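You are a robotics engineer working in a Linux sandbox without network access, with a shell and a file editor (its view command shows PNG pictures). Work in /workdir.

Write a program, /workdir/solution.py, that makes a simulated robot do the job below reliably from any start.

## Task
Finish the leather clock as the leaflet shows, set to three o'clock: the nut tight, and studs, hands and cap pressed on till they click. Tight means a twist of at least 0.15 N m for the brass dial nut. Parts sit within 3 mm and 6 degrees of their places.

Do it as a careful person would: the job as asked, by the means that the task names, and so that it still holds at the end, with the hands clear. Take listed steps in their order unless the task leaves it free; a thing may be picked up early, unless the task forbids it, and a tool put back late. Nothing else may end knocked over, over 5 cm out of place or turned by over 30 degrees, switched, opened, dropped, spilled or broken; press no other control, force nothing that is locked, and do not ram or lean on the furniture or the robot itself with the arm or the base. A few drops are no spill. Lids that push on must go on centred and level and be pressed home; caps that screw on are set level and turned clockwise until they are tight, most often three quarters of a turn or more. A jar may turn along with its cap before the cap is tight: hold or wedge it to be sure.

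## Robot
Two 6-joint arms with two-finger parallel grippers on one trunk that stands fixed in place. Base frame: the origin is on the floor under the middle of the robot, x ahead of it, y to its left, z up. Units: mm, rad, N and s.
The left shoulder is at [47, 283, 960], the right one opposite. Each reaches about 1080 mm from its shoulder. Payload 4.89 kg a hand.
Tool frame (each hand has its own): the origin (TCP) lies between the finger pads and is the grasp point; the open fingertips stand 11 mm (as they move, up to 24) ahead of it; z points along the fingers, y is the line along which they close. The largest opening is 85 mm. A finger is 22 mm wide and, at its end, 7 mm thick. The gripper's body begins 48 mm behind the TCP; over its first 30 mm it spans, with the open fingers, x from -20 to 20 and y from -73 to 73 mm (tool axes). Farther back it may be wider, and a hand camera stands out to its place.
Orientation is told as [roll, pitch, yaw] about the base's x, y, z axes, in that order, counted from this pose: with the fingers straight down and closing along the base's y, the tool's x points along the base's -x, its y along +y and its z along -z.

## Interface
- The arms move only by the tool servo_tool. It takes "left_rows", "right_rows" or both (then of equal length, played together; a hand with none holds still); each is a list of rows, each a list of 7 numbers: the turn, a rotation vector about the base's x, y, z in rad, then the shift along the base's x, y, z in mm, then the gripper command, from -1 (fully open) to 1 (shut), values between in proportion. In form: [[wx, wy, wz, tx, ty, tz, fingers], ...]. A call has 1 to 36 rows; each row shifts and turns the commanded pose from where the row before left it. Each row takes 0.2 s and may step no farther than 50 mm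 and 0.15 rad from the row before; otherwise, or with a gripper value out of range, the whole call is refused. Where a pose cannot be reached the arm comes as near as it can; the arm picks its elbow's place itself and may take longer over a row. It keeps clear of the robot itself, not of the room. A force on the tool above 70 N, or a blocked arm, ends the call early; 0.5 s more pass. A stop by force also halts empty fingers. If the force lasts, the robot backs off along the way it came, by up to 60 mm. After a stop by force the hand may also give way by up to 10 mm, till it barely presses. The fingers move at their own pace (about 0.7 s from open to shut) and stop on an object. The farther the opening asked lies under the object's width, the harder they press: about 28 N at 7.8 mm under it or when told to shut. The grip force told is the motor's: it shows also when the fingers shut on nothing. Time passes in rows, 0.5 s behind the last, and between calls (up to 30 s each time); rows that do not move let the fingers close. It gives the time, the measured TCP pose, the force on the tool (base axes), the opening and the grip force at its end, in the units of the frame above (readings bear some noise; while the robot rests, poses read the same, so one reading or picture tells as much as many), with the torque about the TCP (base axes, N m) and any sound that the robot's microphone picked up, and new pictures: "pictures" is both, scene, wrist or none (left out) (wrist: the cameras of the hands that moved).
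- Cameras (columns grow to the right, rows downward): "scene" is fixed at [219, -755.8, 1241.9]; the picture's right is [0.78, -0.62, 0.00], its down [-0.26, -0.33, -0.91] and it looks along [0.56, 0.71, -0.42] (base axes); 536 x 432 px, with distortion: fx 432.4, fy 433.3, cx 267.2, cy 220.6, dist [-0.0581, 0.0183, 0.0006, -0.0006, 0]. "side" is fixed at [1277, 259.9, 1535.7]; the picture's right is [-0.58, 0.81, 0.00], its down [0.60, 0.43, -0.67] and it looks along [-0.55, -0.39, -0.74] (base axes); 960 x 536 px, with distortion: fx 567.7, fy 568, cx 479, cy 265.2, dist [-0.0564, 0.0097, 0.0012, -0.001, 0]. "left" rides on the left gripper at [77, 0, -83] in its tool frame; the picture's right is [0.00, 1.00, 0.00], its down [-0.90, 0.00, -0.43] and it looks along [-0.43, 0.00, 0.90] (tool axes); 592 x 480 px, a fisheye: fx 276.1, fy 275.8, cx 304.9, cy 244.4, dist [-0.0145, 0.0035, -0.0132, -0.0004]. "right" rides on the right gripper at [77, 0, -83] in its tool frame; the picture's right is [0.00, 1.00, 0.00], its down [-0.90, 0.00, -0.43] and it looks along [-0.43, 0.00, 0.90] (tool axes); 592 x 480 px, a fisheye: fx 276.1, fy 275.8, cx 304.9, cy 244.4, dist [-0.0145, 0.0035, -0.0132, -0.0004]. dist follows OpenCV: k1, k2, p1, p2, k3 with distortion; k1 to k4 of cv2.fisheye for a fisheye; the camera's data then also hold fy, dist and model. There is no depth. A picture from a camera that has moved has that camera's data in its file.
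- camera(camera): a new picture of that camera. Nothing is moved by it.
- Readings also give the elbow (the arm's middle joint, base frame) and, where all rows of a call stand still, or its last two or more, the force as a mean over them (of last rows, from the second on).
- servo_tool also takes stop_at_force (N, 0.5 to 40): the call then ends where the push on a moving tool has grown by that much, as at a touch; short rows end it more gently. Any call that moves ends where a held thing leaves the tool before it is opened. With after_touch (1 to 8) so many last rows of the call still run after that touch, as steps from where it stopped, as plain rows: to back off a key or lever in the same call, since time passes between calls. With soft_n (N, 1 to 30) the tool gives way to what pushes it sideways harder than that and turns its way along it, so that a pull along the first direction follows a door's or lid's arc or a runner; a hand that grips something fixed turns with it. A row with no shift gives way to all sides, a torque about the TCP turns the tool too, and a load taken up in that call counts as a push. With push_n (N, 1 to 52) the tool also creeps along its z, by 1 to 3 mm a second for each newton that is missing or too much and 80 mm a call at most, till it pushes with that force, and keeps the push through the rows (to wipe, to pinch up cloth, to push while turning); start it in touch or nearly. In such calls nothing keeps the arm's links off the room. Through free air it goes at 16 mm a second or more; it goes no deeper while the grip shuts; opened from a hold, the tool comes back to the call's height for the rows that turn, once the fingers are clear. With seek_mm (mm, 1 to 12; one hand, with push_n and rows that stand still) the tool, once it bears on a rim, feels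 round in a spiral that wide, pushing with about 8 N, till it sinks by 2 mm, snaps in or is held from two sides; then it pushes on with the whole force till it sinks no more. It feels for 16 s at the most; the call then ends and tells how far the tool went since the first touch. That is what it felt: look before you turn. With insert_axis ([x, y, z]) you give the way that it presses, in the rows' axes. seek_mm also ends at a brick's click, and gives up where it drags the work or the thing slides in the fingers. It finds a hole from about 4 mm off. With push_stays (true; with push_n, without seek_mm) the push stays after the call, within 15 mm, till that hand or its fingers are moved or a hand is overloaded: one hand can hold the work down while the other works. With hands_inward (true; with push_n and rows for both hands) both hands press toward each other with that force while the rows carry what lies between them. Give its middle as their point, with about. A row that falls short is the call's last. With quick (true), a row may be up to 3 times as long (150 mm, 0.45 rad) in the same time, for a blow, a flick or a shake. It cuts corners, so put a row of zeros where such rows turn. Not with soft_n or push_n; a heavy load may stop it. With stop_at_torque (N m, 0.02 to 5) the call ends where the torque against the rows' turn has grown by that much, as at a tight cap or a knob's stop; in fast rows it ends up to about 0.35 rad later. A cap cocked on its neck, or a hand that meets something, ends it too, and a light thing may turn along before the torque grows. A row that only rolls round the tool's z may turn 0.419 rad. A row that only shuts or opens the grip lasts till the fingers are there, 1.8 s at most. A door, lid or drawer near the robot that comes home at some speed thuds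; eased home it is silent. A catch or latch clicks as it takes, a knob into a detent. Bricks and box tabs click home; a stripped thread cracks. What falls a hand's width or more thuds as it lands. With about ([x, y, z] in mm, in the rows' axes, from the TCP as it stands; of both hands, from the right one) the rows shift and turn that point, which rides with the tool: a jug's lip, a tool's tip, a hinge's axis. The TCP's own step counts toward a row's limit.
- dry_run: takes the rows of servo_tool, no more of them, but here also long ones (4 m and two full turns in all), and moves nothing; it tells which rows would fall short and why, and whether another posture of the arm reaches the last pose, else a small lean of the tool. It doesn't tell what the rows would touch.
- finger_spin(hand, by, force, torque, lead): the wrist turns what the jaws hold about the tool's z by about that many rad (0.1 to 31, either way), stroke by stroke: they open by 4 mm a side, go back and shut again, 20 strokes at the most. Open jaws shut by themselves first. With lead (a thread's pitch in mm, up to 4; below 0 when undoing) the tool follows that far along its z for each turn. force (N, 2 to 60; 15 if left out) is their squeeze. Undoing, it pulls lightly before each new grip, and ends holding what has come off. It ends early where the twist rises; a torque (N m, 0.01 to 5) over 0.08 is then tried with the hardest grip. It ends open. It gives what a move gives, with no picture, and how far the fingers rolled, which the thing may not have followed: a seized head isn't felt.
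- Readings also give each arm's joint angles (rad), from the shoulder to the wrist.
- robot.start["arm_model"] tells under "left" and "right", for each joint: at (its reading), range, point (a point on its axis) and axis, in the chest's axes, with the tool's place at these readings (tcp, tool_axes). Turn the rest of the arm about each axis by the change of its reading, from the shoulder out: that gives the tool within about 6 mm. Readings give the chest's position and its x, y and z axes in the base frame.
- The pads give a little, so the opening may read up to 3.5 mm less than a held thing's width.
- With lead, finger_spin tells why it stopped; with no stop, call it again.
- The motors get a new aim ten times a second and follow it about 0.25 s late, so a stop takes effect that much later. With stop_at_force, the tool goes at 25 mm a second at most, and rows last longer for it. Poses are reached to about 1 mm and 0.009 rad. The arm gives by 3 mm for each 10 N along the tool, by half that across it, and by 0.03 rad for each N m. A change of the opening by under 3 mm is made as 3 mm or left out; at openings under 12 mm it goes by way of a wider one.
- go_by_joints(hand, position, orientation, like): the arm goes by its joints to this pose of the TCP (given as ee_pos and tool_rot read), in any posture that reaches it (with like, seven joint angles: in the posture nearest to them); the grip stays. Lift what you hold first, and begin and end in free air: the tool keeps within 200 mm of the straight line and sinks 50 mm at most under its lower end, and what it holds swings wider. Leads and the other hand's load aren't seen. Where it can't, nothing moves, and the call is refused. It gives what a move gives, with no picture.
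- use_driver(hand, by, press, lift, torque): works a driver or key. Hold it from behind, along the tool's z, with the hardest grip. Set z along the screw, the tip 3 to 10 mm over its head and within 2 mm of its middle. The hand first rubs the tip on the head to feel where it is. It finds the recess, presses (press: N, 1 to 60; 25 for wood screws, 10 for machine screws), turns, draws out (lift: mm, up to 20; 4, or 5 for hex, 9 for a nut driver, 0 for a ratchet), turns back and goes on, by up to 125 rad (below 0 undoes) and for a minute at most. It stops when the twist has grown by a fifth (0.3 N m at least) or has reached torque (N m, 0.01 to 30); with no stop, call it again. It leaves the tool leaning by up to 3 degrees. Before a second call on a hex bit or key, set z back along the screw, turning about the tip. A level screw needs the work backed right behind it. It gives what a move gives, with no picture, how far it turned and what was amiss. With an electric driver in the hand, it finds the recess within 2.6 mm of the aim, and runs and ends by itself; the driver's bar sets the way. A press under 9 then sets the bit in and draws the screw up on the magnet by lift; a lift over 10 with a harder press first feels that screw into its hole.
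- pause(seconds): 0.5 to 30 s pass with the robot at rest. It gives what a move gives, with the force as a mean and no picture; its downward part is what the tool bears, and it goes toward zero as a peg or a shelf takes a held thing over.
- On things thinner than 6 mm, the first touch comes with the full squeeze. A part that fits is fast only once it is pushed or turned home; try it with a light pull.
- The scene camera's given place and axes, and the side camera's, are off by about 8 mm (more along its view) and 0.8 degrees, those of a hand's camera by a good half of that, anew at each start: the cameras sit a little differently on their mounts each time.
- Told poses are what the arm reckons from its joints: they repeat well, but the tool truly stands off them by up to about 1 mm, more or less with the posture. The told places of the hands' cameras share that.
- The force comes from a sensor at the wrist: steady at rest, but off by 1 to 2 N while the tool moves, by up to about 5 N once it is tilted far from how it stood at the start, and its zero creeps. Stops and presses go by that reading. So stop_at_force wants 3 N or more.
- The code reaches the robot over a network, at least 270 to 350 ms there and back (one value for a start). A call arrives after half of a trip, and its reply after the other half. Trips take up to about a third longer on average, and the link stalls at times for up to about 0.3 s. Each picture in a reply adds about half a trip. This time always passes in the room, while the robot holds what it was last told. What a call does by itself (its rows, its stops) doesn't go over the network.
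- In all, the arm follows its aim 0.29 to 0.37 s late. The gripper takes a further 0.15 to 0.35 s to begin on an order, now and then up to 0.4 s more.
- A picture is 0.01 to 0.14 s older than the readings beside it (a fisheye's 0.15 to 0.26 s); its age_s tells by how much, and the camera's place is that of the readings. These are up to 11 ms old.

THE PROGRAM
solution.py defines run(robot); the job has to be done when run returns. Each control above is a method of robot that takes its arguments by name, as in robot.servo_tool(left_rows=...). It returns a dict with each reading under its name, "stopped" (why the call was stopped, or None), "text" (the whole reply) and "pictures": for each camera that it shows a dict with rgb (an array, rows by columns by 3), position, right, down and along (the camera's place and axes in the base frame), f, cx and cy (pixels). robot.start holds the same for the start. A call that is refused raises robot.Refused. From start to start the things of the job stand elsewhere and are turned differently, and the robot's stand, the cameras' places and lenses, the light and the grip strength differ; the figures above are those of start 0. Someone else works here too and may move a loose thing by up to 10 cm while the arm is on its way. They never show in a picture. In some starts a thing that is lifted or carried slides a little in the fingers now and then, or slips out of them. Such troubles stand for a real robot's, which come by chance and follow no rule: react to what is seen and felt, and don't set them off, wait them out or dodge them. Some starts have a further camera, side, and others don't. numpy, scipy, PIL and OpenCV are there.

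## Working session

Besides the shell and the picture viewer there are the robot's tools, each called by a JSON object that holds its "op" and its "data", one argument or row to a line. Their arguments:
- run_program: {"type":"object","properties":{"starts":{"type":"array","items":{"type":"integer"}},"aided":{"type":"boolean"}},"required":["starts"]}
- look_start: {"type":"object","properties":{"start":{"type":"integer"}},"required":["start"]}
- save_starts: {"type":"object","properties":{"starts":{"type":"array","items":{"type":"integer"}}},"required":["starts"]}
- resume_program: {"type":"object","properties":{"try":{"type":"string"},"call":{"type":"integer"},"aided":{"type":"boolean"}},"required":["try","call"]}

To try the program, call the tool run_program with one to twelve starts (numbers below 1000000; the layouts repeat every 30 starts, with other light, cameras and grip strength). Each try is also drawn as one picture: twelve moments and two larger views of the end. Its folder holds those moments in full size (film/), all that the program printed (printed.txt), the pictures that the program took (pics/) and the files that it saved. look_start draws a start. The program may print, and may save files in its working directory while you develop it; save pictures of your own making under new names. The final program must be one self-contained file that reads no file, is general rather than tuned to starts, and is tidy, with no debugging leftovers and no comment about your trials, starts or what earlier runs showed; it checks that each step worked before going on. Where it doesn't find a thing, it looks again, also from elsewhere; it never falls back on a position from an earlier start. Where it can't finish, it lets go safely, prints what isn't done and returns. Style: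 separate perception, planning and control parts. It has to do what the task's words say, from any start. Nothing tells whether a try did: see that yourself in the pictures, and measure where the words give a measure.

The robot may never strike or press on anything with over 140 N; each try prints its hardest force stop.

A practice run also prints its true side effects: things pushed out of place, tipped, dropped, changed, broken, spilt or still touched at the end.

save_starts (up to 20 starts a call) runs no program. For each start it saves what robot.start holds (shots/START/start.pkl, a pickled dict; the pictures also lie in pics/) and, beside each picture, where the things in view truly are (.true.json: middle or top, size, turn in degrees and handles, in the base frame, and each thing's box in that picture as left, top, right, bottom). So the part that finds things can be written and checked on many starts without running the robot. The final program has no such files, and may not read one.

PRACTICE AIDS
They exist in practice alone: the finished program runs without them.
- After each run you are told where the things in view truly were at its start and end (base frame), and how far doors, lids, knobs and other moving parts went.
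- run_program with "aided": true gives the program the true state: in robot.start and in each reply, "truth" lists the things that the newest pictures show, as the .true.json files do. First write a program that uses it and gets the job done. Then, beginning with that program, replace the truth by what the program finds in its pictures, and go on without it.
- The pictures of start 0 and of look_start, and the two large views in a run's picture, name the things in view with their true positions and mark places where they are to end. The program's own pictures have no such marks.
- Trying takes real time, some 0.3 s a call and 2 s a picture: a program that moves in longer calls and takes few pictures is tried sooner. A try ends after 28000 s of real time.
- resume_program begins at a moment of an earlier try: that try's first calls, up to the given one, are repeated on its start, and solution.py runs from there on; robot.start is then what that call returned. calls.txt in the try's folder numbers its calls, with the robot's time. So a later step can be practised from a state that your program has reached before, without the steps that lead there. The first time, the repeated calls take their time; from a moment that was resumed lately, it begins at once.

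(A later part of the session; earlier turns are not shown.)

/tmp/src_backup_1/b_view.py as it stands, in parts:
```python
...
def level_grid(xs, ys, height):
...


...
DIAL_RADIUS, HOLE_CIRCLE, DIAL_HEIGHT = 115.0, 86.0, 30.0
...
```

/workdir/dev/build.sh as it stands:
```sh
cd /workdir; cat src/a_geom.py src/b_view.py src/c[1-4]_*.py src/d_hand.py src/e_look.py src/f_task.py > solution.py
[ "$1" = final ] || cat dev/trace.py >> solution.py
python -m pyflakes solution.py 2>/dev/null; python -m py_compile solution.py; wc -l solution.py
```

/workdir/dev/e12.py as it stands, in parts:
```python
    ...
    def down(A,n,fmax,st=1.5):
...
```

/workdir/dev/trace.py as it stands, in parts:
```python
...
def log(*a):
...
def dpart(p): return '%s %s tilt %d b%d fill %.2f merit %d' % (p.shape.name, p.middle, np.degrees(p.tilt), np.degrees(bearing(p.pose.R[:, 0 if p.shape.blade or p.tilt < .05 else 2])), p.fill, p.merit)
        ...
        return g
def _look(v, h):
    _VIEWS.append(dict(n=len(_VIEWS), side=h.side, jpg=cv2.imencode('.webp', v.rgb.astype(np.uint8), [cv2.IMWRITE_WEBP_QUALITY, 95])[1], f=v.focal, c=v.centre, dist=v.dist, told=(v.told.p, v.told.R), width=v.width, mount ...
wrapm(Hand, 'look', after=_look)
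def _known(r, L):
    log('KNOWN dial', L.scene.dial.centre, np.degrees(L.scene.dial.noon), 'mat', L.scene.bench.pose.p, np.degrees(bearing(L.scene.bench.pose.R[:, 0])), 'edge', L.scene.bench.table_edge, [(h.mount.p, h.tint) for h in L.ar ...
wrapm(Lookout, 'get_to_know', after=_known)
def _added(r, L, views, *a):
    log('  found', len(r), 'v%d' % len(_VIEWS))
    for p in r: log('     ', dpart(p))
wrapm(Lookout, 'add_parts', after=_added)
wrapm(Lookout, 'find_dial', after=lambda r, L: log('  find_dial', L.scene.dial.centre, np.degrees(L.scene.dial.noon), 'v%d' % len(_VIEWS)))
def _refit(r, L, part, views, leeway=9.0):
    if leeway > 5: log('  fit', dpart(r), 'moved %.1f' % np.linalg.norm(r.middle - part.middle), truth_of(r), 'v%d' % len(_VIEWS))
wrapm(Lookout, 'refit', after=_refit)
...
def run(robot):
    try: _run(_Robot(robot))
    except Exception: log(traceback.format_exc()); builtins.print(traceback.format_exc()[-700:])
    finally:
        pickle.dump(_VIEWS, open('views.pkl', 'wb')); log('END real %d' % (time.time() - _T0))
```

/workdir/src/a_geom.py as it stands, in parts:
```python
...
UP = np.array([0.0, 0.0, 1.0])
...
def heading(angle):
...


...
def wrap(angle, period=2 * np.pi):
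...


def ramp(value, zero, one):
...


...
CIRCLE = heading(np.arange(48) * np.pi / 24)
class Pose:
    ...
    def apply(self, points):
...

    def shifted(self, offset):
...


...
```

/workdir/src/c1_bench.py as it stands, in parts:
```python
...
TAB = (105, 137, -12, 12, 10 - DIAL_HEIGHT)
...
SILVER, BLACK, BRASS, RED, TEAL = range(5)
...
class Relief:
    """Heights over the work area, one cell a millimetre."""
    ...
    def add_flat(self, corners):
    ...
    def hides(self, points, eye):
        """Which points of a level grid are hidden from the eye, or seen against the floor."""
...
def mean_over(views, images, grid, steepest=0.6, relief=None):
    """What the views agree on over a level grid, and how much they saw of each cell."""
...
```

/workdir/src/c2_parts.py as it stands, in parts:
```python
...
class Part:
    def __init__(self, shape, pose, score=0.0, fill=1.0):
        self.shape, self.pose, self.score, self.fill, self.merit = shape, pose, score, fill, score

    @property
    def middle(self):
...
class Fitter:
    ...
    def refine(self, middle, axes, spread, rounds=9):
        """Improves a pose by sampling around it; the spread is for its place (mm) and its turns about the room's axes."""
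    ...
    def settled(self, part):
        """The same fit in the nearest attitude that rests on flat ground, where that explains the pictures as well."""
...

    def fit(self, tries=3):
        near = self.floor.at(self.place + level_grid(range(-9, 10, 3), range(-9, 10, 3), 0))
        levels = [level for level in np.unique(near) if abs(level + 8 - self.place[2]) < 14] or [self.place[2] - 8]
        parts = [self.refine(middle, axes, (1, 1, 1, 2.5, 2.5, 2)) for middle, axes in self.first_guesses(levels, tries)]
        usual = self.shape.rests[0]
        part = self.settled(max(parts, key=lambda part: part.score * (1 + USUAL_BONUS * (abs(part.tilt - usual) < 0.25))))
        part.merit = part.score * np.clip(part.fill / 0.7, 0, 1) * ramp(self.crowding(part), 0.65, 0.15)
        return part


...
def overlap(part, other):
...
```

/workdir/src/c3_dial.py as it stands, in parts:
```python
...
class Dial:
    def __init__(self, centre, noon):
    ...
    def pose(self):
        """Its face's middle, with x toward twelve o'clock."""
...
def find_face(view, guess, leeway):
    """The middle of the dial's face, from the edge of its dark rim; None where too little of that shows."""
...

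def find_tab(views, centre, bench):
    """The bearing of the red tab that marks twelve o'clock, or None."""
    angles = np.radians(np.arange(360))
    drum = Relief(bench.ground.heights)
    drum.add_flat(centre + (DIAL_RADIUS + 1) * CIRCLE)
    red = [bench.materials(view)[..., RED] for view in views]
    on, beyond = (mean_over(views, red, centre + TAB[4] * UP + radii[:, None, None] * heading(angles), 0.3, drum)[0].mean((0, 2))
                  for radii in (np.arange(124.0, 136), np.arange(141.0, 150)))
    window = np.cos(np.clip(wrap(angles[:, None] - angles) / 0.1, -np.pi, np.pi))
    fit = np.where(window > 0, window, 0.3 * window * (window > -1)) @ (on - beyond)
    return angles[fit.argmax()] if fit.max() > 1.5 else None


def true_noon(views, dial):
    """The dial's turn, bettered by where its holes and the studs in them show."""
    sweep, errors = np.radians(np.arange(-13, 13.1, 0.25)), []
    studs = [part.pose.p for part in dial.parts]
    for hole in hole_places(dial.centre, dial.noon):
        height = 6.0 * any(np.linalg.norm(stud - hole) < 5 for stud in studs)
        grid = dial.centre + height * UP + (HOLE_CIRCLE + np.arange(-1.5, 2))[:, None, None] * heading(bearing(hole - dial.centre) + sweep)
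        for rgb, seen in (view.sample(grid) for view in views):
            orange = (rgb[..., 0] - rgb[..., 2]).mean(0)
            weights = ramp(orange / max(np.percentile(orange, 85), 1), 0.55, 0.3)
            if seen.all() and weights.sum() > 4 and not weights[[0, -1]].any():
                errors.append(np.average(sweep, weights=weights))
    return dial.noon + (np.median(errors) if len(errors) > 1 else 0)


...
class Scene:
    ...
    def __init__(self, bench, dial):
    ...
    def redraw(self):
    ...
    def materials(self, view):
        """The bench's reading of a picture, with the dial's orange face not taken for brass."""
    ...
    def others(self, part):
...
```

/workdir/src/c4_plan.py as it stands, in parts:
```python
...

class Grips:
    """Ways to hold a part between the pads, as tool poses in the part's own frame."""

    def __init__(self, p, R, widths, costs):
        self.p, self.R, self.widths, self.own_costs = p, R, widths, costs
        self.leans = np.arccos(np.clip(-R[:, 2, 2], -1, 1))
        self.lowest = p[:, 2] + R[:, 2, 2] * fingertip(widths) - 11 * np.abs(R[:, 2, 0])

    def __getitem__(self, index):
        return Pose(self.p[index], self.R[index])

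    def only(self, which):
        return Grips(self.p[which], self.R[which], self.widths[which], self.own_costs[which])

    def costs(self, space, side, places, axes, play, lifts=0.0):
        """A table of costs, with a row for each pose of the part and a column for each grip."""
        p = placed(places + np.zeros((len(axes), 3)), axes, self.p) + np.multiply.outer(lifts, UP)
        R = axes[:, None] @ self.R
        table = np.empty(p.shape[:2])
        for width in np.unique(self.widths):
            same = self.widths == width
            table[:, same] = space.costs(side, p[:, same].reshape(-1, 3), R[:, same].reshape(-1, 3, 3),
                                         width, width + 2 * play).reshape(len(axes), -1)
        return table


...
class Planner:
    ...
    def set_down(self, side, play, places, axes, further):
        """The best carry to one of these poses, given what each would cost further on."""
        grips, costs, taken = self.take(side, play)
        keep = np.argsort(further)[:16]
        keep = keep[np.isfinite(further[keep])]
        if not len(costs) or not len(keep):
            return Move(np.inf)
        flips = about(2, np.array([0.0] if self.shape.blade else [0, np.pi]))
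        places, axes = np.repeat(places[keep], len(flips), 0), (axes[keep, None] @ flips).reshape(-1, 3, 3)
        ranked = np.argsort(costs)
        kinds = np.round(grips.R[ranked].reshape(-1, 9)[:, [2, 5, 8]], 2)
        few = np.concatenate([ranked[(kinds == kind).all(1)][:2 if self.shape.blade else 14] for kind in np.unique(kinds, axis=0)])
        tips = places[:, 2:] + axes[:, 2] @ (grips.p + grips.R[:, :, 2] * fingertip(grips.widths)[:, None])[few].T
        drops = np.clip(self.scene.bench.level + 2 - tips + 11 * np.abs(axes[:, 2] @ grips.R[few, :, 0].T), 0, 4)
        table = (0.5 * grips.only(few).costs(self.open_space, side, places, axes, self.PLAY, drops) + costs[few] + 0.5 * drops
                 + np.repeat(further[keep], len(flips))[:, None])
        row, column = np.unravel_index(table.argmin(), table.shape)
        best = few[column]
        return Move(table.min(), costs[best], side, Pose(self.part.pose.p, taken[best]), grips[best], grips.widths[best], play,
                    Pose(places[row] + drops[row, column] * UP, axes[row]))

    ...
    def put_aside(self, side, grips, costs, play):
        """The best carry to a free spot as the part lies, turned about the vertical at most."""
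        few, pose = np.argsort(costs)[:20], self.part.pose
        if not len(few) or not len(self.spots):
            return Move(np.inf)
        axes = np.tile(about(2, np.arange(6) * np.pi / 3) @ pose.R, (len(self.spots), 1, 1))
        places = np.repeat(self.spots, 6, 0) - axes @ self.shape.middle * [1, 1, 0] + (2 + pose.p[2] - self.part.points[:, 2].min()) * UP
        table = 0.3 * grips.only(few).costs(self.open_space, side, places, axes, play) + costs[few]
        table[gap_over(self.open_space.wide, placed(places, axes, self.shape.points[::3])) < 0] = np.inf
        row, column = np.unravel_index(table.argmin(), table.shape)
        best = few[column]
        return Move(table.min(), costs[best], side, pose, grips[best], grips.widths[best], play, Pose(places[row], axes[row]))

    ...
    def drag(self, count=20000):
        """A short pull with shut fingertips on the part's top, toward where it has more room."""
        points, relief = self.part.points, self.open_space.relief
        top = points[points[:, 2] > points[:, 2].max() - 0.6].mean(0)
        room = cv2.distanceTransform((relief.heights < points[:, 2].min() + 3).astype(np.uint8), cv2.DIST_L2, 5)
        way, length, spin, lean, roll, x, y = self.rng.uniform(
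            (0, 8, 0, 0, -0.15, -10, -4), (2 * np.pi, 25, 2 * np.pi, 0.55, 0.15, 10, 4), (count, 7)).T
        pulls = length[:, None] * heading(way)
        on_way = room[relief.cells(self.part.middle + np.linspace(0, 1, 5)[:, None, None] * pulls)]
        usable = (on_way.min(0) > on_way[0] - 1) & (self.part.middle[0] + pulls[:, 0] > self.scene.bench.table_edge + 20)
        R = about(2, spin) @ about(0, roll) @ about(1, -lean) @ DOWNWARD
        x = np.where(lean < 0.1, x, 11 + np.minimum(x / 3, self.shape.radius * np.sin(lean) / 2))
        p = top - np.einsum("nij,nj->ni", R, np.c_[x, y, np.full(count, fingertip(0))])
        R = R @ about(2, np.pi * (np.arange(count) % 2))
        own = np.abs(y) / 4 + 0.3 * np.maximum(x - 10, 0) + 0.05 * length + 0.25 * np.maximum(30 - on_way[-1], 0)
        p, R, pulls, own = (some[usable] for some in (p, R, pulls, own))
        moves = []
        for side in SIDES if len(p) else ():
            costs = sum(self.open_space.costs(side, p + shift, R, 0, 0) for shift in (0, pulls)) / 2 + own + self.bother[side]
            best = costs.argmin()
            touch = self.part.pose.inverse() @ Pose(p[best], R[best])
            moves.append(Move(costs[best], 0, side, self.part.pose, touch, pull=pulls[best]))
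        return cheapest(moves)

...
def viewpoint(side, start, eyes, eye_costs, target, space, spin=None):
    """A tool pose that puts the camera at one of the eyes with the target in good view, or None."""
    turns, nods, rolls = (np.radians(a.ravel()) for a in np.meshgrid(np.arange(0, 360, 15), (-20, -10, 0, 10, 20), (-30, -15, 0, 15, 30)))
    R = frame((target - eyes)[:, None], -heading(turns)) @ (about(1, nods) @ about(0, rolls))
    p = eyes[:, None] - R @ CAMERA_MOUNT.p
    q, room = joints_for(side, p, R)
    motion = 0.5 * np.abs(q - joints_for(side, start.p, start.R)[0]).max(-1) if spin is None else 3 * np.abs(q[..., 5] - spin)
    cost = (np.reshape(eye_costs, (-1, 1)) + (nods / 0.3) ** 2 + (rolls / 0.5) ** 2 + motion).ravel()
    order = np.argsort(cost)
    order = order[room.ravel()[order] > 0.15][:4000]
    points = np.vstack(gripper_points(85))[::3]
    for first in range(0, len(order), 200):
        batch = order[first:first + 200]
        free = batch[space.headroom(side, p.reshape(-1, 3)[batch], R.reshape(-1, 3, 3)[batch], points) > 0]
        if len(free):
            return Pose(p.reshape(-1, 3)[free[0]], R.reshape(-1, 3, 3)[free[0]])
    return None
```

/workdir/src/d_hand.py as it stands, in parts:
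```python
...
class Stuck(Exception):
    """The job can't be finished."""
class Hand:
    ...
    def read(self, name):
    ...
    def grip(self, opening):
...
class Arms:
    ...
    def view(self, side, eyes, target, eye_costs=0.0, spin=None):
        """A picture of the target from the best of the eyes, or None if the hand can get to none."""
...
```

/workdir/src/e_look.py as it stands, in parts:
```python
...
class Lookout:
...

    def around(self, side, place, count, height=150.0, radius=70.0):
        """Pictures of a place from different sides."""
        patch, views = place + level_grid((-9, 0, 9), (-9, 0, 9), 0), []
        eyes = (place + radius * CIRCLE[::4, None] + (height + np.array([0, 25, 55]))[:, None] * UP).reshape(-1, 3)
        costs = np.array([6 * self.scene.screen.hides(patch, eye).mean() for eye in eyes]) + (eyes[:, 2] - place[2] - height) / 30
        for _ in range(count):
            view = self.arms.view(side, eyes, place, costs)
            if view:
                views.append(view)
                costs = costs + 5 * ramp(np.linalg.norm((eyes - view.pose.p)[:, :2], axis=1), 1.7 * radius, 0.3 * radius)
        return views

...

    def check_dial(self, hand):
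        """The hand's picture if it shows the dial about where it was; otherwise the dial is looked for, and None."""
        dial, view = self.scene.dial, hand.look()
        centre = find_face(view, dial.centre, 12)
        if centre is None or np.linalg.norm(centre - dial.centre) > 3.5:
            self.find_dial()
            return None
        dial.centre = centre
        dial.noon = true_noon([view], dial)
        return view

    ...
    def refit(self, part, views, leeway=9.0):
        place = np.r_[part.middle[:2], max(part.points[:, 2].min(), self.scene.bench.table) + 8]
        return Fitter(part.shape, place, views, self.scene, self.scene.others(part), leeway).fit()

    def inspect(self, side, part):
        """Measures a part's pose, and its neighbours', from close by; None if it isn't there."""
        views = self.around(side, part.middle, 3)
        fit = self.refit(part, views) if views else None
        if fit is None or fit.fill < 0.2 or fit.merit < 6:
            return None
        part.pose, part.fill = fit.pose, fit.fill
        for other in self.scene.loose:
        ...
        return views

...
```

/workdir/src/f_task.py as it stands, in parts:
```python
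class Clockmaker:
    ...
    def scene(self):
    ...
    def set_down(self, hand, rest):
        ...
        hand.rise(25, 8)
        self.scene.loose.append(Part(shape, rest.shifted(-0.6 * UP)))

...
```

View /workdir/v/a.png

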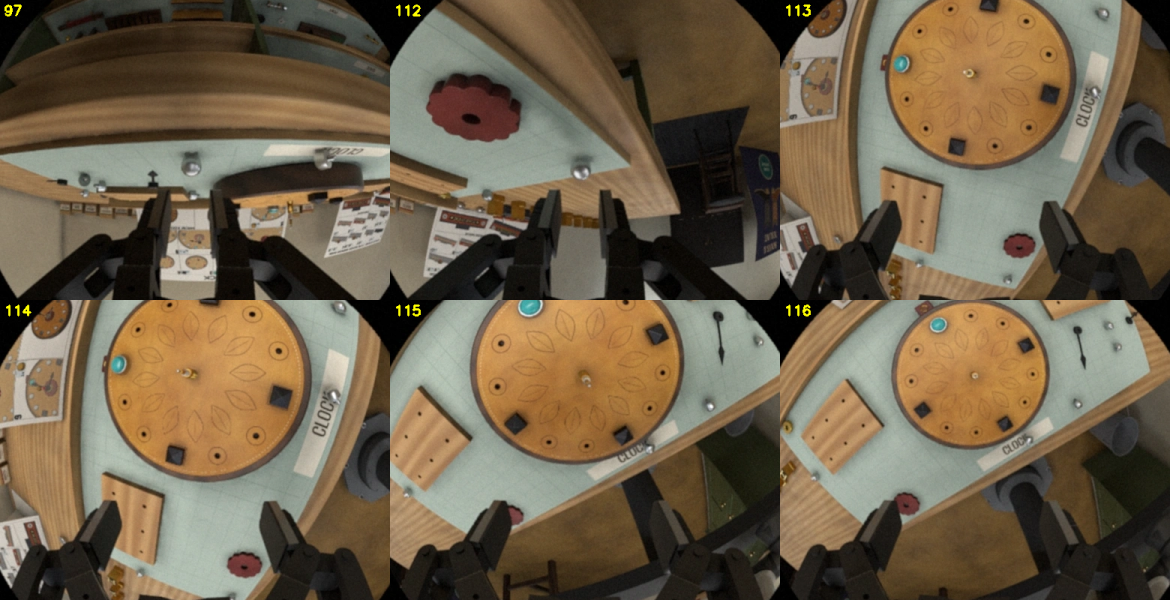

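```bash
cd /workdir
python - <<'EOF'
p='/workdir/src/c4_plan.py'; s=open(p).read()
s=s.replace('''    def costs(self, space, side, places, axes, play, lifts=0.0):
        """A table of costs, with a row for each pose of the part and a column for each grip."""''','''    def costs(self, space, side, places, axes, play, lifts=0.0, blind=False):
        """A table of costs, with a row for each pose of the part and a column for each grip. Unless blind, the camera must look down."""''')
s=s.replace('''.reshape(len(axes), -1)
        return table
''','''.reshape(len(axes), -1)
        return table if blind else table + sight_cost(R)
''')
s=s.replace('''class Grips:''','''def sight_cost(R):
    """How badly the hand's camera sees what lies before the fingers, for being too low."""
    return np.where(R[..., 2, 0] < -0.5, np.inf, 1.5 * ramp(R[..., 2, 0], 0, -0.5) ** 2)


class Grips:''')
s=s.replace("places, axes, self.PLAY, drops) + costs[few]","places, axes, self.PLAY, drops, True) + costs[few]")
s=s.replace("costs(self.open_space, side, places, axes, play) + costs[few]","costs(self.open_space, side, places, axes, play, blind=True) + costs[few]")
s=s.replace("own = np.abs(y) / 4 + 0.3","own = sight_cost(R) + np.abs(y) / 4 + 0.3")
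s=s.replace("(-20, -10, 0, 10, 20), (-30, -15, 0, 15, 30)))","(-16, -6, 4, 12, 20), (-30, -15, 0, 15, 30)))").replace("+ (nods / 0.3) ** 2 +","+ ((nods - 0.15) / 0.3) ** 2 +")
open(p,'w').write(s)

p='/workdir/src/c3_dial.py'; s=open(p).read()
a=s.index('def find_tab('); b=s.index('def true_noon(')
s=s[:a]+'''def find_noon(views, dial, bench):
    """The bearing of twelve o'clock from the red tab, and from the turquoise stud once that is on; or None."""
    angles = np.radians(np.arange(360))
    drum = Relief(bench.ground.heights)
    drum.add_flat(dial.centre + (DIAL_RADIUS + 1) * CIRCLE)

    def around(material, height, inner, outer):
        grid = dial.centre + height * UP + np.arange(inner, outer)[:, None, None] * heading(angles)
        return mean_over(views, [bench.materials(view)[..., material] for view in views], grid, 0.3, drum)[0].mean((0, 2))

    marks = around(RED, TAB[4], 124, 136) - around(RED, TAB[4], 141, 150)
    if dial.fitted:
        marks += 2 * around(TEAL, 11, HOLE_CIRCLE - 5, HOLE_CIRCLE + 6)
    window = np.cos(np.clip(wrap(angles[:, None] - angles) / 0.1, -np.pi, np.pi))
    fit = np.where(window > 0, window, 0.3 * window * (window > -1)) @ marks
    return angles[fit.argmax()] if fit.max() > 1.5 else None


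'''+s[b:]
open(p,'w').write(s)

p='/workdir/src/e_look.py'; s=open(p).read()
a=s.index('    def around('); b=s.index('    def check_dial(')
s=s[:a]+'''    def around(self, side, place, count, height=150.0, radius=70.0, earlier=()):
        """Pictures of a place from sides that differ from each other and from those of earlier ones."""
        patch, views = place + level_grid((-9, 0, 9), (-9, 0, 9), 0), []
        eyes = (place + radius * CIRCLE[::4, None] + (height + np.array([0, 25, 55]))[:, None] * UP).reshape(-1, 3)
        costs = np.array([6 * self.scene.screen.hides(patch, eye).mean() for eye in eyes]) + (eyes[:, 2] - place[2] - height) / 30
        for _ in range(count):
            stale = sum(5 * ramp(np.linalg.norm((eyes - view.pose.p)[:, :2], axis=1), 1.7 * radius, 0.3 * radius) for view in [*earlier, *views])
            views += filter(None, [self.arms.view(side, eyes, place, costs + stale)])
        return views

    def find_dial(self):
        """Finds the dial anew, wherever it has got to and however it is turned."""
        dial, side, views = self.scene.dial, self.arms.active, []
        for count in range(12):
            new = self.around(side, dial.centre, 1, 215 + 70 * (count % 4 == 3), 70, views)
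            centre = find_face(new[0], dial.centre, 150) if new else None
            if centre is None:
                continue
            views = views + new if np.linalg.norm(centre - dial.centre) < 5 else []
            dial.centre = centre
            noon = find_noon(views, dial, self.scene.bench) if views else None
            if noon is not None:
                dial.noon = noon
                dial.noon = true_noon(views, dial)
                return self.redraw()
        raise Stuck("the dial is nowhere to be seen")

'''+s[b:]
s=s.replace("self.scene.others(part), leeway).fit()","self.scene.others(part), leeway).fit(expected=part)")
s=s.replace("part.pose, part.fill = fit.pose, fit.fill","part.pose, part.fill = fit.pose, fit.fill")
open(p,'w').write(s)

p='/workdir/src/c2_parts.py'; s=open(p).read()
s=s.replace("def fit(self, tries=3):","def fit(self, tries=3, expected=None):")
s=s.replace('''        part.merit = part.score *''','''        if expected:
            likely = self.settled(self.refine(np.r_[part.middle[:2], expected.middle[2]] if overlap(part, expected) else expected.middle,
                                              expected.pose.R, (1.5, 1.5, 0.3, 1, 1, 2)))
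            part = likely if likely.score * (1 + expected.trust) > part.score else part
        part.merit = part.score *''')
s=s.replace('''    def __init__(self, shape, pose, score=0.0, fill=1.0):
        self.shape, self.pose, self.score, self.fill, self.merit = shape, pose, score, fill, score
''','''    def __init__(self, shape, pose, score=0.0, fill=1.0, trust=0.0):
        self.shape, self.pose, self.score, self.fill, self.merit, self.trust = shape, pose, score, fill, score, trust
''')
open(p,'w').write(s)
p='/workdir/src/f_task.py'; s=open(p).read()
s=s.replace("Part(shape, rest.shifted(-0.6 * UP))","Part(shape, rest.shifted((self.scene.bench.level - rest.apply(shape.points)[:, 2].min()) * UP), trust=0.15)")
open(p,'w').write(s)
p='/workdir/dev/trace.py'; s=open(p).read()
s=s.replace("def _look(v, h):\n","def _look(v, h):\n    v.n = len(_VIEWS)\n")
s=s.replace("def _refit(r, L, part, views, leeway=9.0):\n","""_FITS = []
def _pp(p): return (p.shape.name, p.pose.p.copy(), p.pose.R.copy(), p.fill, p.trust)
def _state(L): sc = L.scene; return dict(mat=(sc.bench.pose.p, sc.bench.pose.R), edge=sc.bench.table_edge, dial=(sc.dial.centre, sc.dial.noon), fitted=[(s.name, p.p, p.R) for s, p in sc.dial.fitted], loose=[_pp(p) for p in sc.loose])
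def _refit(r, L, part, views, leeway=9.0):
    _FITS.append(dict(state=_state(L), part=_pp(part), fit=_pp(r), views=[v.n for v in views], leeway=leeway))
""")
s=s.replace("pickle.dump(_VIEWS, open('views.pkl', 'wb'));","pickle.dump(_VIEWS, open('views.pkl', 'wb')); pickle.dump((_FITS, _S.get('maps')), open('fits.pkl', 'wb'));")
s=s.replace("def _known(r, L):\n","def _known(r, L):\n    _S['maps'] = [m[::2, ::2].astype(np.float16) for m in (L.scene.bench.clutter, L.scene.bench.sheets)]\n")
s=s.replace("log('KNOWN dial'","log('KNOWN', len(L.scene.loose), 'dial'").replace(", [(h.mount.p, h.tint) for h in L.arms.hands.values()]","")
s=s.replace("    for p in r: log('     ', dpart(p))","    for p in r:\n        if len(r) < 6 or p.fill < 0.5: log('     ', dpart(p))")
open(p,'w').write(s)
EOF
sh dev/build.sh
```

```text
2092 solution.py
```

{"op": "run_program", "data": {
  "starts": [8,18,1,5,26,27],
  "aided": true
}}

```text
start 8: the program ran to its end; ended at 2209 s after 803 calls; force stops 0; side effects: none; picture: runs/021_start8/film.png
truly, at the start (base frame, mm): leather clock dial middle [796.0, -43.0, 778.0], turned -87.0 degrees; leather rosette middle [648.0, 188.0, 748.0], turned -1.0 degrees; turquoise stud middle [731.0, 236.0, 755.0], turned 25.0 degrees; round silver stud middle [638.0, -75.0, 752.0], turned -25.0 degrees; round silver stud middle [719.0, -322.0, 752.0], turned -32.0 degrees; black pyramid stud middle [685.0, -277.0, 754.0], turned 91.0 degrees; round silver stud middle [935.0, 190.0, 752.0], turned 7.0 degrees; round silver stud middle [857.0, -359.0, 752.0], turned -35.0 degrees; black pyramid stud middle [634.0, 111.0, 754.0], turned 139.0 degrees; round silver stud middle [769.0, -322.0, 752.0], turned 61.0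 degrees; round silver stud middle [855.0, -188.0, 752.0], turned -111.0 degrees; black pyramid stud middle [709.0, -386.0, 754.0], turned -39.0 degrees; round silver stud middle [814.0, 316.0, 752.0], turned -138.0 degrees; round silver stud middle [863.0, -409.0, 752.0], turned 47.0 degrees; brass dial nut middle [929.0, 295.0, 748.0], turned -122.0 degrees; short hour hand middle [772.0, -414.0, 748.0], turned -74.0 degrees
truly, at the end (base frame, mm): leather clock dial middle [796.0, -42.0, 778.0], turned -87.0 degrees; leather rosette middle [785.0, -43.0, 777.0], turned -26.0 degrees; turquoise stud middle [871.0, -39.0, 776.0], turned 66.0 degrees; round silver stud middle [708.0, -3.0, 775.0], turned 147.0 degrees; round silver stud middle [712.0, -89.0, 775.0], turned 108.0 degrees; black pyramid stud middle [699.0, -47.0, 776.0], turned 93.0 degrees; round silver stud middle [861.0, -83.0, 775.0], turned 125.0 degrees; round silver stud middle [824.0, 33.0, 775.0], turned 161.0 degrees; black pyramid stud middle [789.0, -129.0, 776.0], turned 93.0 degrees; round silver stud middle [745.0, -119.0, 775.0], turned -130.0 degrees; round silver stud middle [831.0, -115.0, 775.0], turned 162.0 degrees; black pyramid stud middle [781.0, 43.0, 776.0], turned 4.0 degrees; round silver stud middle [738.0, 30.0, 775.0], turned -105.0 degrees; round silver stud middle [857.0, 3.0, 775.0], turned 153.0 degrees; brass dial nut middle [785.0, -43.0, 785.0], turned -172.0 degrees; short hour hand middle [786.0, -65.0, 795.0], turned -88.0 degrees
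2203 The clock is finished and set to three o'clock.

start 18: the program ran to its end; ended at 2780 s after 1104 calls; force stops 0; side effects: none; picture: runs/021_start18/film.png
truly, at the start (base frame, mm): leather clock dial middle [791.0, -29.0, 778.0], turned -91.0 degrees; leather rosette middle [932.0, 309.0, 748.0], turned 63.0 degrees; turquoise stud middle [669.0, 232.0, 755.0], turned -160.0 degrees; round silver stud middle [940.0, -33.0, 752.0], turned -142.0 degrees; round silver stud middle [936.0, -382.0, 752.0], turned 86.0 degrees; black pyramid stud middle [627.0, -220.0, 754.0], turned -176.0 degrees; round silver stud middle [759.0, 336.0, 752.0], turned -113.0 degrees; round silver stud middle [811.0, -174.0, 752.0], turned -144.0 degrees; black pyramid stud middle [922.0, 106.0, 754.0], turned -95.0 degrees; round silver stud middle [940.0, -180.0, 752.0], turned -127.0 degrees; round silver stud middle [676.0, 316.0, 752.0], turned 132.0 degrees; black pyramid stud middle [716.0, -192.0, 754.0], turned -166.0 degrees; round silver stud middle [921.0, 201.0, 752.0], turned -179.0 degrees; round silver stud middle [878.0, -173.0, 752.0], turned 154.0 degrees; brass dial nut middle [755.0, 262.0, 748.0], turned -137.0 degrees; short hour hand middle [627.0, -289.0, 748.0], turned 132.0 degrees
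truly, at the end (base frame, mm): leather clock dial middle [791.0, -28.0, 778.0], turned -91.0 degrees; leather rosette middle [780.0, -29.0, 777.0], turned 61.0 degrees; turquoise stud middle [866.0, -29.0, 776.0], turned 172.0 degrees; round silver stud middle [854.0, -72.0, 775.0], turned 122.0 degrees; round silver stud middle [855.0, 14.0, 775.0], turned -88.0 degrees; black pyramid stud middle [781.0, 58.0, 776.0], turned 179.0 degrees; round silver stud middle [824.0, 46.0, 775.0], turned -122.0 degrees; round silver stud middle [736.0, -102.0, 775.0], turned -123.0 degrees; black pyramid stud middle [779.0, -114.0, 776.0], turned -92.0 degrees; round silver stud middle [705.0, -70.0, 775.0], turned -124.0 degrees; round silver stud middle [738.0, 47.0, 775.0], turned -110.0 degrees; black pyramid stud middle [694.0, -27.0, 776.0], turned 179.0 degrees; round silver stud middle [706.0, 16.0, 775.0], turned -125.0 degrees; round silver stud middle [822.0, -103.0, 775.0], turned 159.0 degrees; brass dial nut middle [780.0, -28.0, 785.0], turned -136.0 degrees; short hour hand middle [780.0, -51.0, 795.0], turned -90.0 degrees
2071 minute hand: the fingers did not close on it as they should; trying again
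2756 Giving up: the minute hand could not be put on. Not done: minute hand, cap.

start 1: the program ran to its end; ended at 28 s after 12 calls; force stops 0; side effects: none; picture: runs/021_start1/film.png
truly, at the start (base frame, mm): leather clock dial middle [822.0, -131.0, 778.0], turned -92.0 degrees; leather rosette middle [667.0, 78.0, 748.0], turned 100.0 degrees; turquoise stud middle [859.0, 20.0, 753.0], turned 106.0 degrees; round silver stud middle [975.0, -221.0, 752.0], turned -102.0 degrees; round silver stud middle [694.0, -274.0, 752.0], turned 154.0 degrees; black pyramid stud middle [943.0, -352.0, 754.0], turned 92.0 degrees; round silver stud middle [813.0, 80.0, 752.0], turned 45.0 degrees; round silver stud middle [944.0, -465.0, 752.0], turned 17.0 degrees; black pyramid stud middle [938.0, 220.0, 754.0], turned 129.0 degrees; round silver stud middle [806.0, -406.0, 752.0], turned 80.0 degrees; round silver stud middle [959.0, 64.0, 752.0], turned 158.0 degrees; black pyramid stud middle [680.0, -350.0, 754.0], turned -24.0 degrees; round silver stud middle [775.0, 196.0, 752.0], turned -64.0 degrees; round silver stud middle [791.0, -331.0, 752.0], turned 163.0 degrees; brass dial nut middle [732.0, 62.0, 748.0], turned 29.0 degrees; short hour hand middle [634.0, -131.0, 748.0], turned -147.0 degrees
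truly, at the end (base frame, mm): leather clock dial middle [822.0, -131.0, 778.0], turned -92.0 degrees; leather rosette middle [667.0, 78.0, 748.0], turned 100.0 degrees; turquoise stud middle [859.0, 20.0, 753.0], turned 106.0 degrees; round silver stud middle [975.0, -221.0, 752.0], turned -102.0 degrees; round silver stud middle [694.0, -274.0, 752.0], turned 154.0 degrees; black pyramid stud middle [943.0, -352.0, 754.0], turned 92.0 degrees; round silver stud middle [813.0, 80.0, 752.0], turned 45.0 degrees; round silver stud middle [944.0, -465.0, 752.0], turned 17.0 degrees; black pyramid stud middle [938.0, 220.0, 754.0], turned 129.0 degrees; round silver stud middle [806.0, -406.0, 752.0], turned 80.0 degrees; round silver stud middle [959.0, 64.0, 752.0], turned 158.0 degrees; black pyramid stud middle [680.0, -350.0, 754.0], turned -24.0 degrees; round silver stud middle [775.0, 196.0, 752.0], turned -64.0 degrees; round silver stud middle [791.0, -331.0, 752.0], turned 163.0 degrees; brass dial nut middle [732.0, 62.0, 748.0], turned 29.0 degrees; short hour hand middle [634.0, -131.0, 748.0], turned -147.0 degrees
22 Giving up: the dial is nowhere to be seen. Not done: turquoise stud at 12 o'clock, pyramid stud at 3 o'clock, pyramid stud at 6 o'clock, pyramid stud at 9 o'clock, round stud at 1 o'clock, round stud at 2 o'clock, round stud at 4 o'clock, round stud at 5 o'clock, round stud at 7 o'clock, round stud at 8 o'clock, round stud at 10 o'clock, round stud at 11 o'clock, rosette, nut, hour hand, minute hand, cap.

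start 5: the program ran to its end; ended at 2240 s after 846 calls; force stops 0; side effects: none; picture: runs/021_start5/film.png
truly, at the start (base frame, mm): leather clock dial middle [792.0, -28.0, 778.0], turned -90.0 degrees; leather rosette middle [614.0, 49.0, 748.0], turned 9.0 degrees; turquoise stud middle [779.0, 270.0, 755.0], turned 58.0 degrees; round silver stud middle [666.0, 228.0, 752.0], turned 159.0 degrees; round silver stud middle [656.0, -187.0, 752.0], turned 170.0 degrees; black pyramid stud middle [637.0, -71.0, 754.0], turned 157.0 degrees; round silver stud middle [976.0, 235.0, 743.0], turned -74.0 degrees; round silver stud middle [938.0, -206.0, 752.0], turned -136.0 degrees; black pyramid stud middle [989.0, 176.0, 743.0], turned 174.0 degrees; round silver stud middle [779.0, -325.0, 752.0], turned 144.0 degrees; round silver stud middle [914.0, 189.0, 752.0], turned 104.0 degrees; black pyramid stud middle [909.0, -382.0, 754.0], turned -15.0 degrees; round silver stud middle [910.0, 230.0, 752.0], turned -119.0 degrees; round silver stud middle [646.0, -361.0, 752.0], turned 126.0 degrees; brass dial nut middle [619.0, 214.0, 748.0], turned 67.0 degrees; short hour hand middle [846.0, -384.0, 748.0], turned -35.0 degrees
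truly, at the end (base frame, mm): leather clock dial middle [792.0, -28.0, 778.0], turned -90.0 degrees; leather rosette middle [780.0, -28.0, 777.0], turned 165.0 degrees; turquoise stud middle [867.0, -28.0, 776.0], turned 166.0 degrees; round silver stud middle [706.0, 15.0, 775.0], turned -141.0 degrees; round silver stud middle [738.0, -102.0, 775.0], turned 126.0 degrees; black pyramid stud middle [781.0, -114.0, 776.0], turned -180.0 degrees; round silver stud middle [823.0, 47.0, 775.0], turned -123.0 degrees; round silver stud middle [824.0, -102.0, 775.0], turned 159.0 degrees; black pyramid stud middle [780.0, 58.0, 776.0], turned 179.0 degrees; round silver stud middle [706.0, -71.0, 775.0], turned 143.0 degrees; round silver stud middle [855.0, -71.0, 775.0], turned 169.0 degrees; black pyramid stud middle [695.0, -28.0, 776.0], turned 1.0 degrees; round silver stud middle [737.0, 47.0, 775.0], turned -140.0 degrees; round silver stud middle [855.0, 15.0, 775.0], turned -53.0 degrees; brass dial nut middle [781.0, -28.0, 785.0], turned 26.0 degrees; short hour hand middle [781.0, -50.0, 795.0], turned -89.0 degrees
1408 round stud at 10 o'clock: the round stud is no longer where it was; trying again
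2195 minute hand: no hand can press it; trying again
2198 minute hand: no hand can press it; trying again
2200 minute hand: no hand can press it; trying again
2203 minute hand: no hand can press it; trying again
2205 minute hand: no hand can press it; trying again
2208 minute hand: no hand can press it; trying again
2210 minute hand: no hand can press it; trying again
2212 minute hand: no hand can press it; trying again
2215 minute hand: no hand can press it; trying again
2217 minute hand: no hand can press it; trying again
2220 minute hand: no hand can press it; trying again
2222 minute hand: no hand can press it; trying again
2225 minute hand: no hand can press it; trying again
2227 minute hand: no hand can press it; trying again
2229 minute hand: no hand can press it; trying again
2232 minute hand: no hand can press it; trying again
2234 minute hand: no hand can press it; trying again
2234 Giving up: the minute hand could not be put on. Not done: minute hand, cap.

start 26: the program ran to its end; ended at 2547 s after 963 calls; force stops 0; side effects: none; picture: runs/021_start26/film.png
truly, at the start (base frame, mm): leather clock dial middle [798.0, 21.0, 778.0], turned -91.0 degrees; leather rosette middle [701.0, 366.0, 748.0], turned 101.0 degrees; turquoise stud middle [765.0, 322.0, 755.0], turned -174.0 degrees; round silver stud middle [784.0, 243.0, 752.0], turned -1.0 degrees; round silver stud middle [717.0, -140.0, 752.0], turned -21.0 degrees; black pyramid stud middle [789.0, -151.0, 752.0], turned 108.0 degrees; round silver stud middle [790.0, 166.0, 752.0], turned 43.0 degrees; round silver stud middle [978.0, -63.0, 743.0], turned 21.0 degrees; black pyramid stud middle [643.0, 42.0, 754.0], turned 158.0 degrees; round silver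 stud middle [871.0, -302.0, 752.0], turned -119.0 degrees; round silver stud middle [698.0, 178.0, 752.0], turned -39.0 degrees; black pyramid stud middle [592.0, -83.0, 744.0], turned -154.0 degrees; round silver stud middle [712.0, 216.0, 752.0], turned 62.0 degrees; round silver stud middle [948.0, 30.0, 752.0], turned -44.0 degrees; brass dial nut middle [645.0, 184.0, 748.0], turned 149.0 degrees; short hour hand middle [929.0, -275.0, 749.0], turned -28.0 degrees
truly, at the end (base frame, mm): leather clock dial middle [798.0, 22.0, 778.0], turned -91.0 degrees; leather rosette middle [788.0, 22.0, 777.0], turned 45.0 degrees; turquoise stud middle [873.0, 20.0, 776.0], turned 131.0 degrees; round silver stud middle [832.0, 95.0, 775.0], turned -125.0 degrees; round silver stud middle [742.0, -51.0, 775.0], turned 166.0 degrees; black pyramid stud middle [785.0, -64.0, 776.0], turned 179.0 degrees; round silver stud middle [714.0, 67.0, 775.0], turned 170.0 degrees; round silver stud middle [712.0, -19.0, 775.0], turned -24.0 degrees; black pyramid stud middle [701.0, 24.0, 776.0], turned 88.0 degrees; round silver stud middle [863.0, 63.0, 775.0], turned 137.0 degrees; round silver stud middle [746.0, 98.0, 775.0], turned -167.0 degrees; black pyramid stud middle [790.0, 108.0, 776.0], turned 177.0 degrees; round silver stud middle [828.0, -53.0, 775.0], turned -152.0 degrees; round silver stud middle [861.0, -23.0, 775.0], turned -171.0 degrees; brass dial nut middle [787.0, 22.0, 785.0], turned 133.0 degrees; short hour hand middle [786.0, 0.0, 795.0], turned -93.0 degrees
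741 round stud at 1 o'clock: the round stud is no longer where it was; trying again
904 round stud at 2 o'clock: the round stud is no longer where it was; trying again
1193 round stud at 5 o'clock: the round stud is no longer where it was; trying again
2504 minute hand: no hand can press it; trying again
2507 minute hand: no hand can press it; trying again
2509 minute hand: no hand can press it; trying again
2511 minute hand: no hand can press it; trying again
2514 minute hand: no hand can press it; trying again
2516 minute hand: no hand can press it; trying again
2518 minute hand: no hand can press it; trying again
2520 minute hand: no hand can press it; trying again
2523 minute hand: no hand can press it; trying again
2525 minute hand: no hand can press it; trying again
2527 minute hand: no hand can press it; trying again
2530 minute hand: no hand can press it; trying again
2532 minute hand: no hand can press it; trying again
2534 minute hand: no hand can press it; trying again
2536 minute hand: no hand can press it; trying again
2539 minute hand: no hand can press it; trying again
2541 minute hand: no hand can press it; trying again
2541 Giving up: the minute hand could not be put on. Not done: minute hand, cap.

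start 27: the program ran to its end; ended at 2759 s after 1065 calls; force stops 0; side effects: none; picture: runs/021_start27/film.png
truly, at the start (base frame, mm): leather clock dial middle [801.0, -43.0, 778.0], turned -90.0 degrees; leather rosette middle [628.0, 14.0, 748.0], turned -88.0 degrees; turquoise stud middle [990.0, 76.0, 746.0], turned -152.0 degrees; round silver stud middle [753.0, 202.0, 752.0], turned -27.0 degrees; round silver stud middle [924.0, -187.0, 752.0], turned -77.0 degrees; black pyramid stud middle [707.0, -270.0, 754.0], turned 34.0 degrees; round silver stud middle [789.0, 141.0, 754.0], turned 135.0 degrees; round silver stud middle [776.0, -320.0, 752.0], turned 50.0 degrees; black pyramid stud middle [941.0, 118.0, 754.0], turned 149.0 degrees; round silver stud middle [719.0, -371.0, 752.0], turned -53.0 degrees; round silver stud middle [712.0, 226.0, 752.0], turned 76.0 degrees; black pyramid stud middle [627.0, -255.0, 754.0], turned -97.0 degrees; round silver stud middle [682.0, 318.0, 752.0], turned -54.0 degrees; round silver stud middle [683.0, -382.0, 752.0], turned 85.0 degrees; brass dial nut middle [621.0, 167.0, 746.0], turned 61.0 degrees; short hour hand middle [928.0, -379.0, 748.0], turned -24.0 degrees
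truly, at the end (base frame, mm): leather clock dial middle [802.0, -44.0, 778.0], turned -90.0 degrees; leather rosette middle [790.0, -43.0, 777.0], turned -114.0 degrees; turquoise stud middle [877.0, -44.0, 776.0], turned -98.0 degrees; round silver stud middle [747.0, 31.0, 775.0], turned -126.0 degrees; round silver stud middle [748.0, -118.0, 775.0], turned 144.0 degrees; black pyramid stud middle [705.0, -44.0, 776.0], turned 92.0 degrees; round silver stud middle [865.0, -87.0, 775.0], turned -133.0 degrees; round silver stud middle [716.0, -87.0, 775.0], turned -156.0 degrees; black pyramid stud middle [791.0, -130.0, 776.0], turned -180.0 degrees; round silver stud middle [716.0, -1.0, 775.0], turned -96.0 degrees; round silver stud middle [833.0, 31.0, 775.0], turned -174.0 degrees; black pyramid stud middle [790.0, 42.0, 776.0], turned -89.0 degrees; round silver stud middle [865.0, -1.0, 775.0], turned -157.0 degrees; round silver stud middle [834.0, -118.0, 775.0], turned -130.0 degrees; brass dial nut middle [791.0, -44.0, 785.0], turned -154.0 degrees; short hour hand middle [790.0, -66.0, 795.0], turned -91.0 degrees
1431 round stud at 2 o'clock: the round stud is no longer where it was; trying again
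2650 minute hand: the minute hand has slipped out; trying again
2718 minute hand: no hand can press it; trying again
2720 minute hand: no hand can press it; trying again
2722 minute hand: no hand can press it; trying again
2725 minute hand: no hand can press it; trying again
2727 minute hand: no hand can press it; trying again
2730 minute hand: no hand can press it; trying again
2732 minute hand: no hand can press it; trying again
2734 minute hand: no hand can press it; trying again
2737 minute hand: no hand can press it; trying again
2739 minute hand: no hand can press it; trying again
2741 minute hand: no hand can press it; trying again
2744 minute hand: no hand can press it; trying again
2746 minute hand: no hand can press it; trying again
2748 minute hand: no hand can press it; trying again
2750 minute hand: no hand can press it; trying again
2753 minute hand: no hand can press it; trying again
2753 Giving up: the minute hand could not be put on. Not done: minute hand, cap.
```

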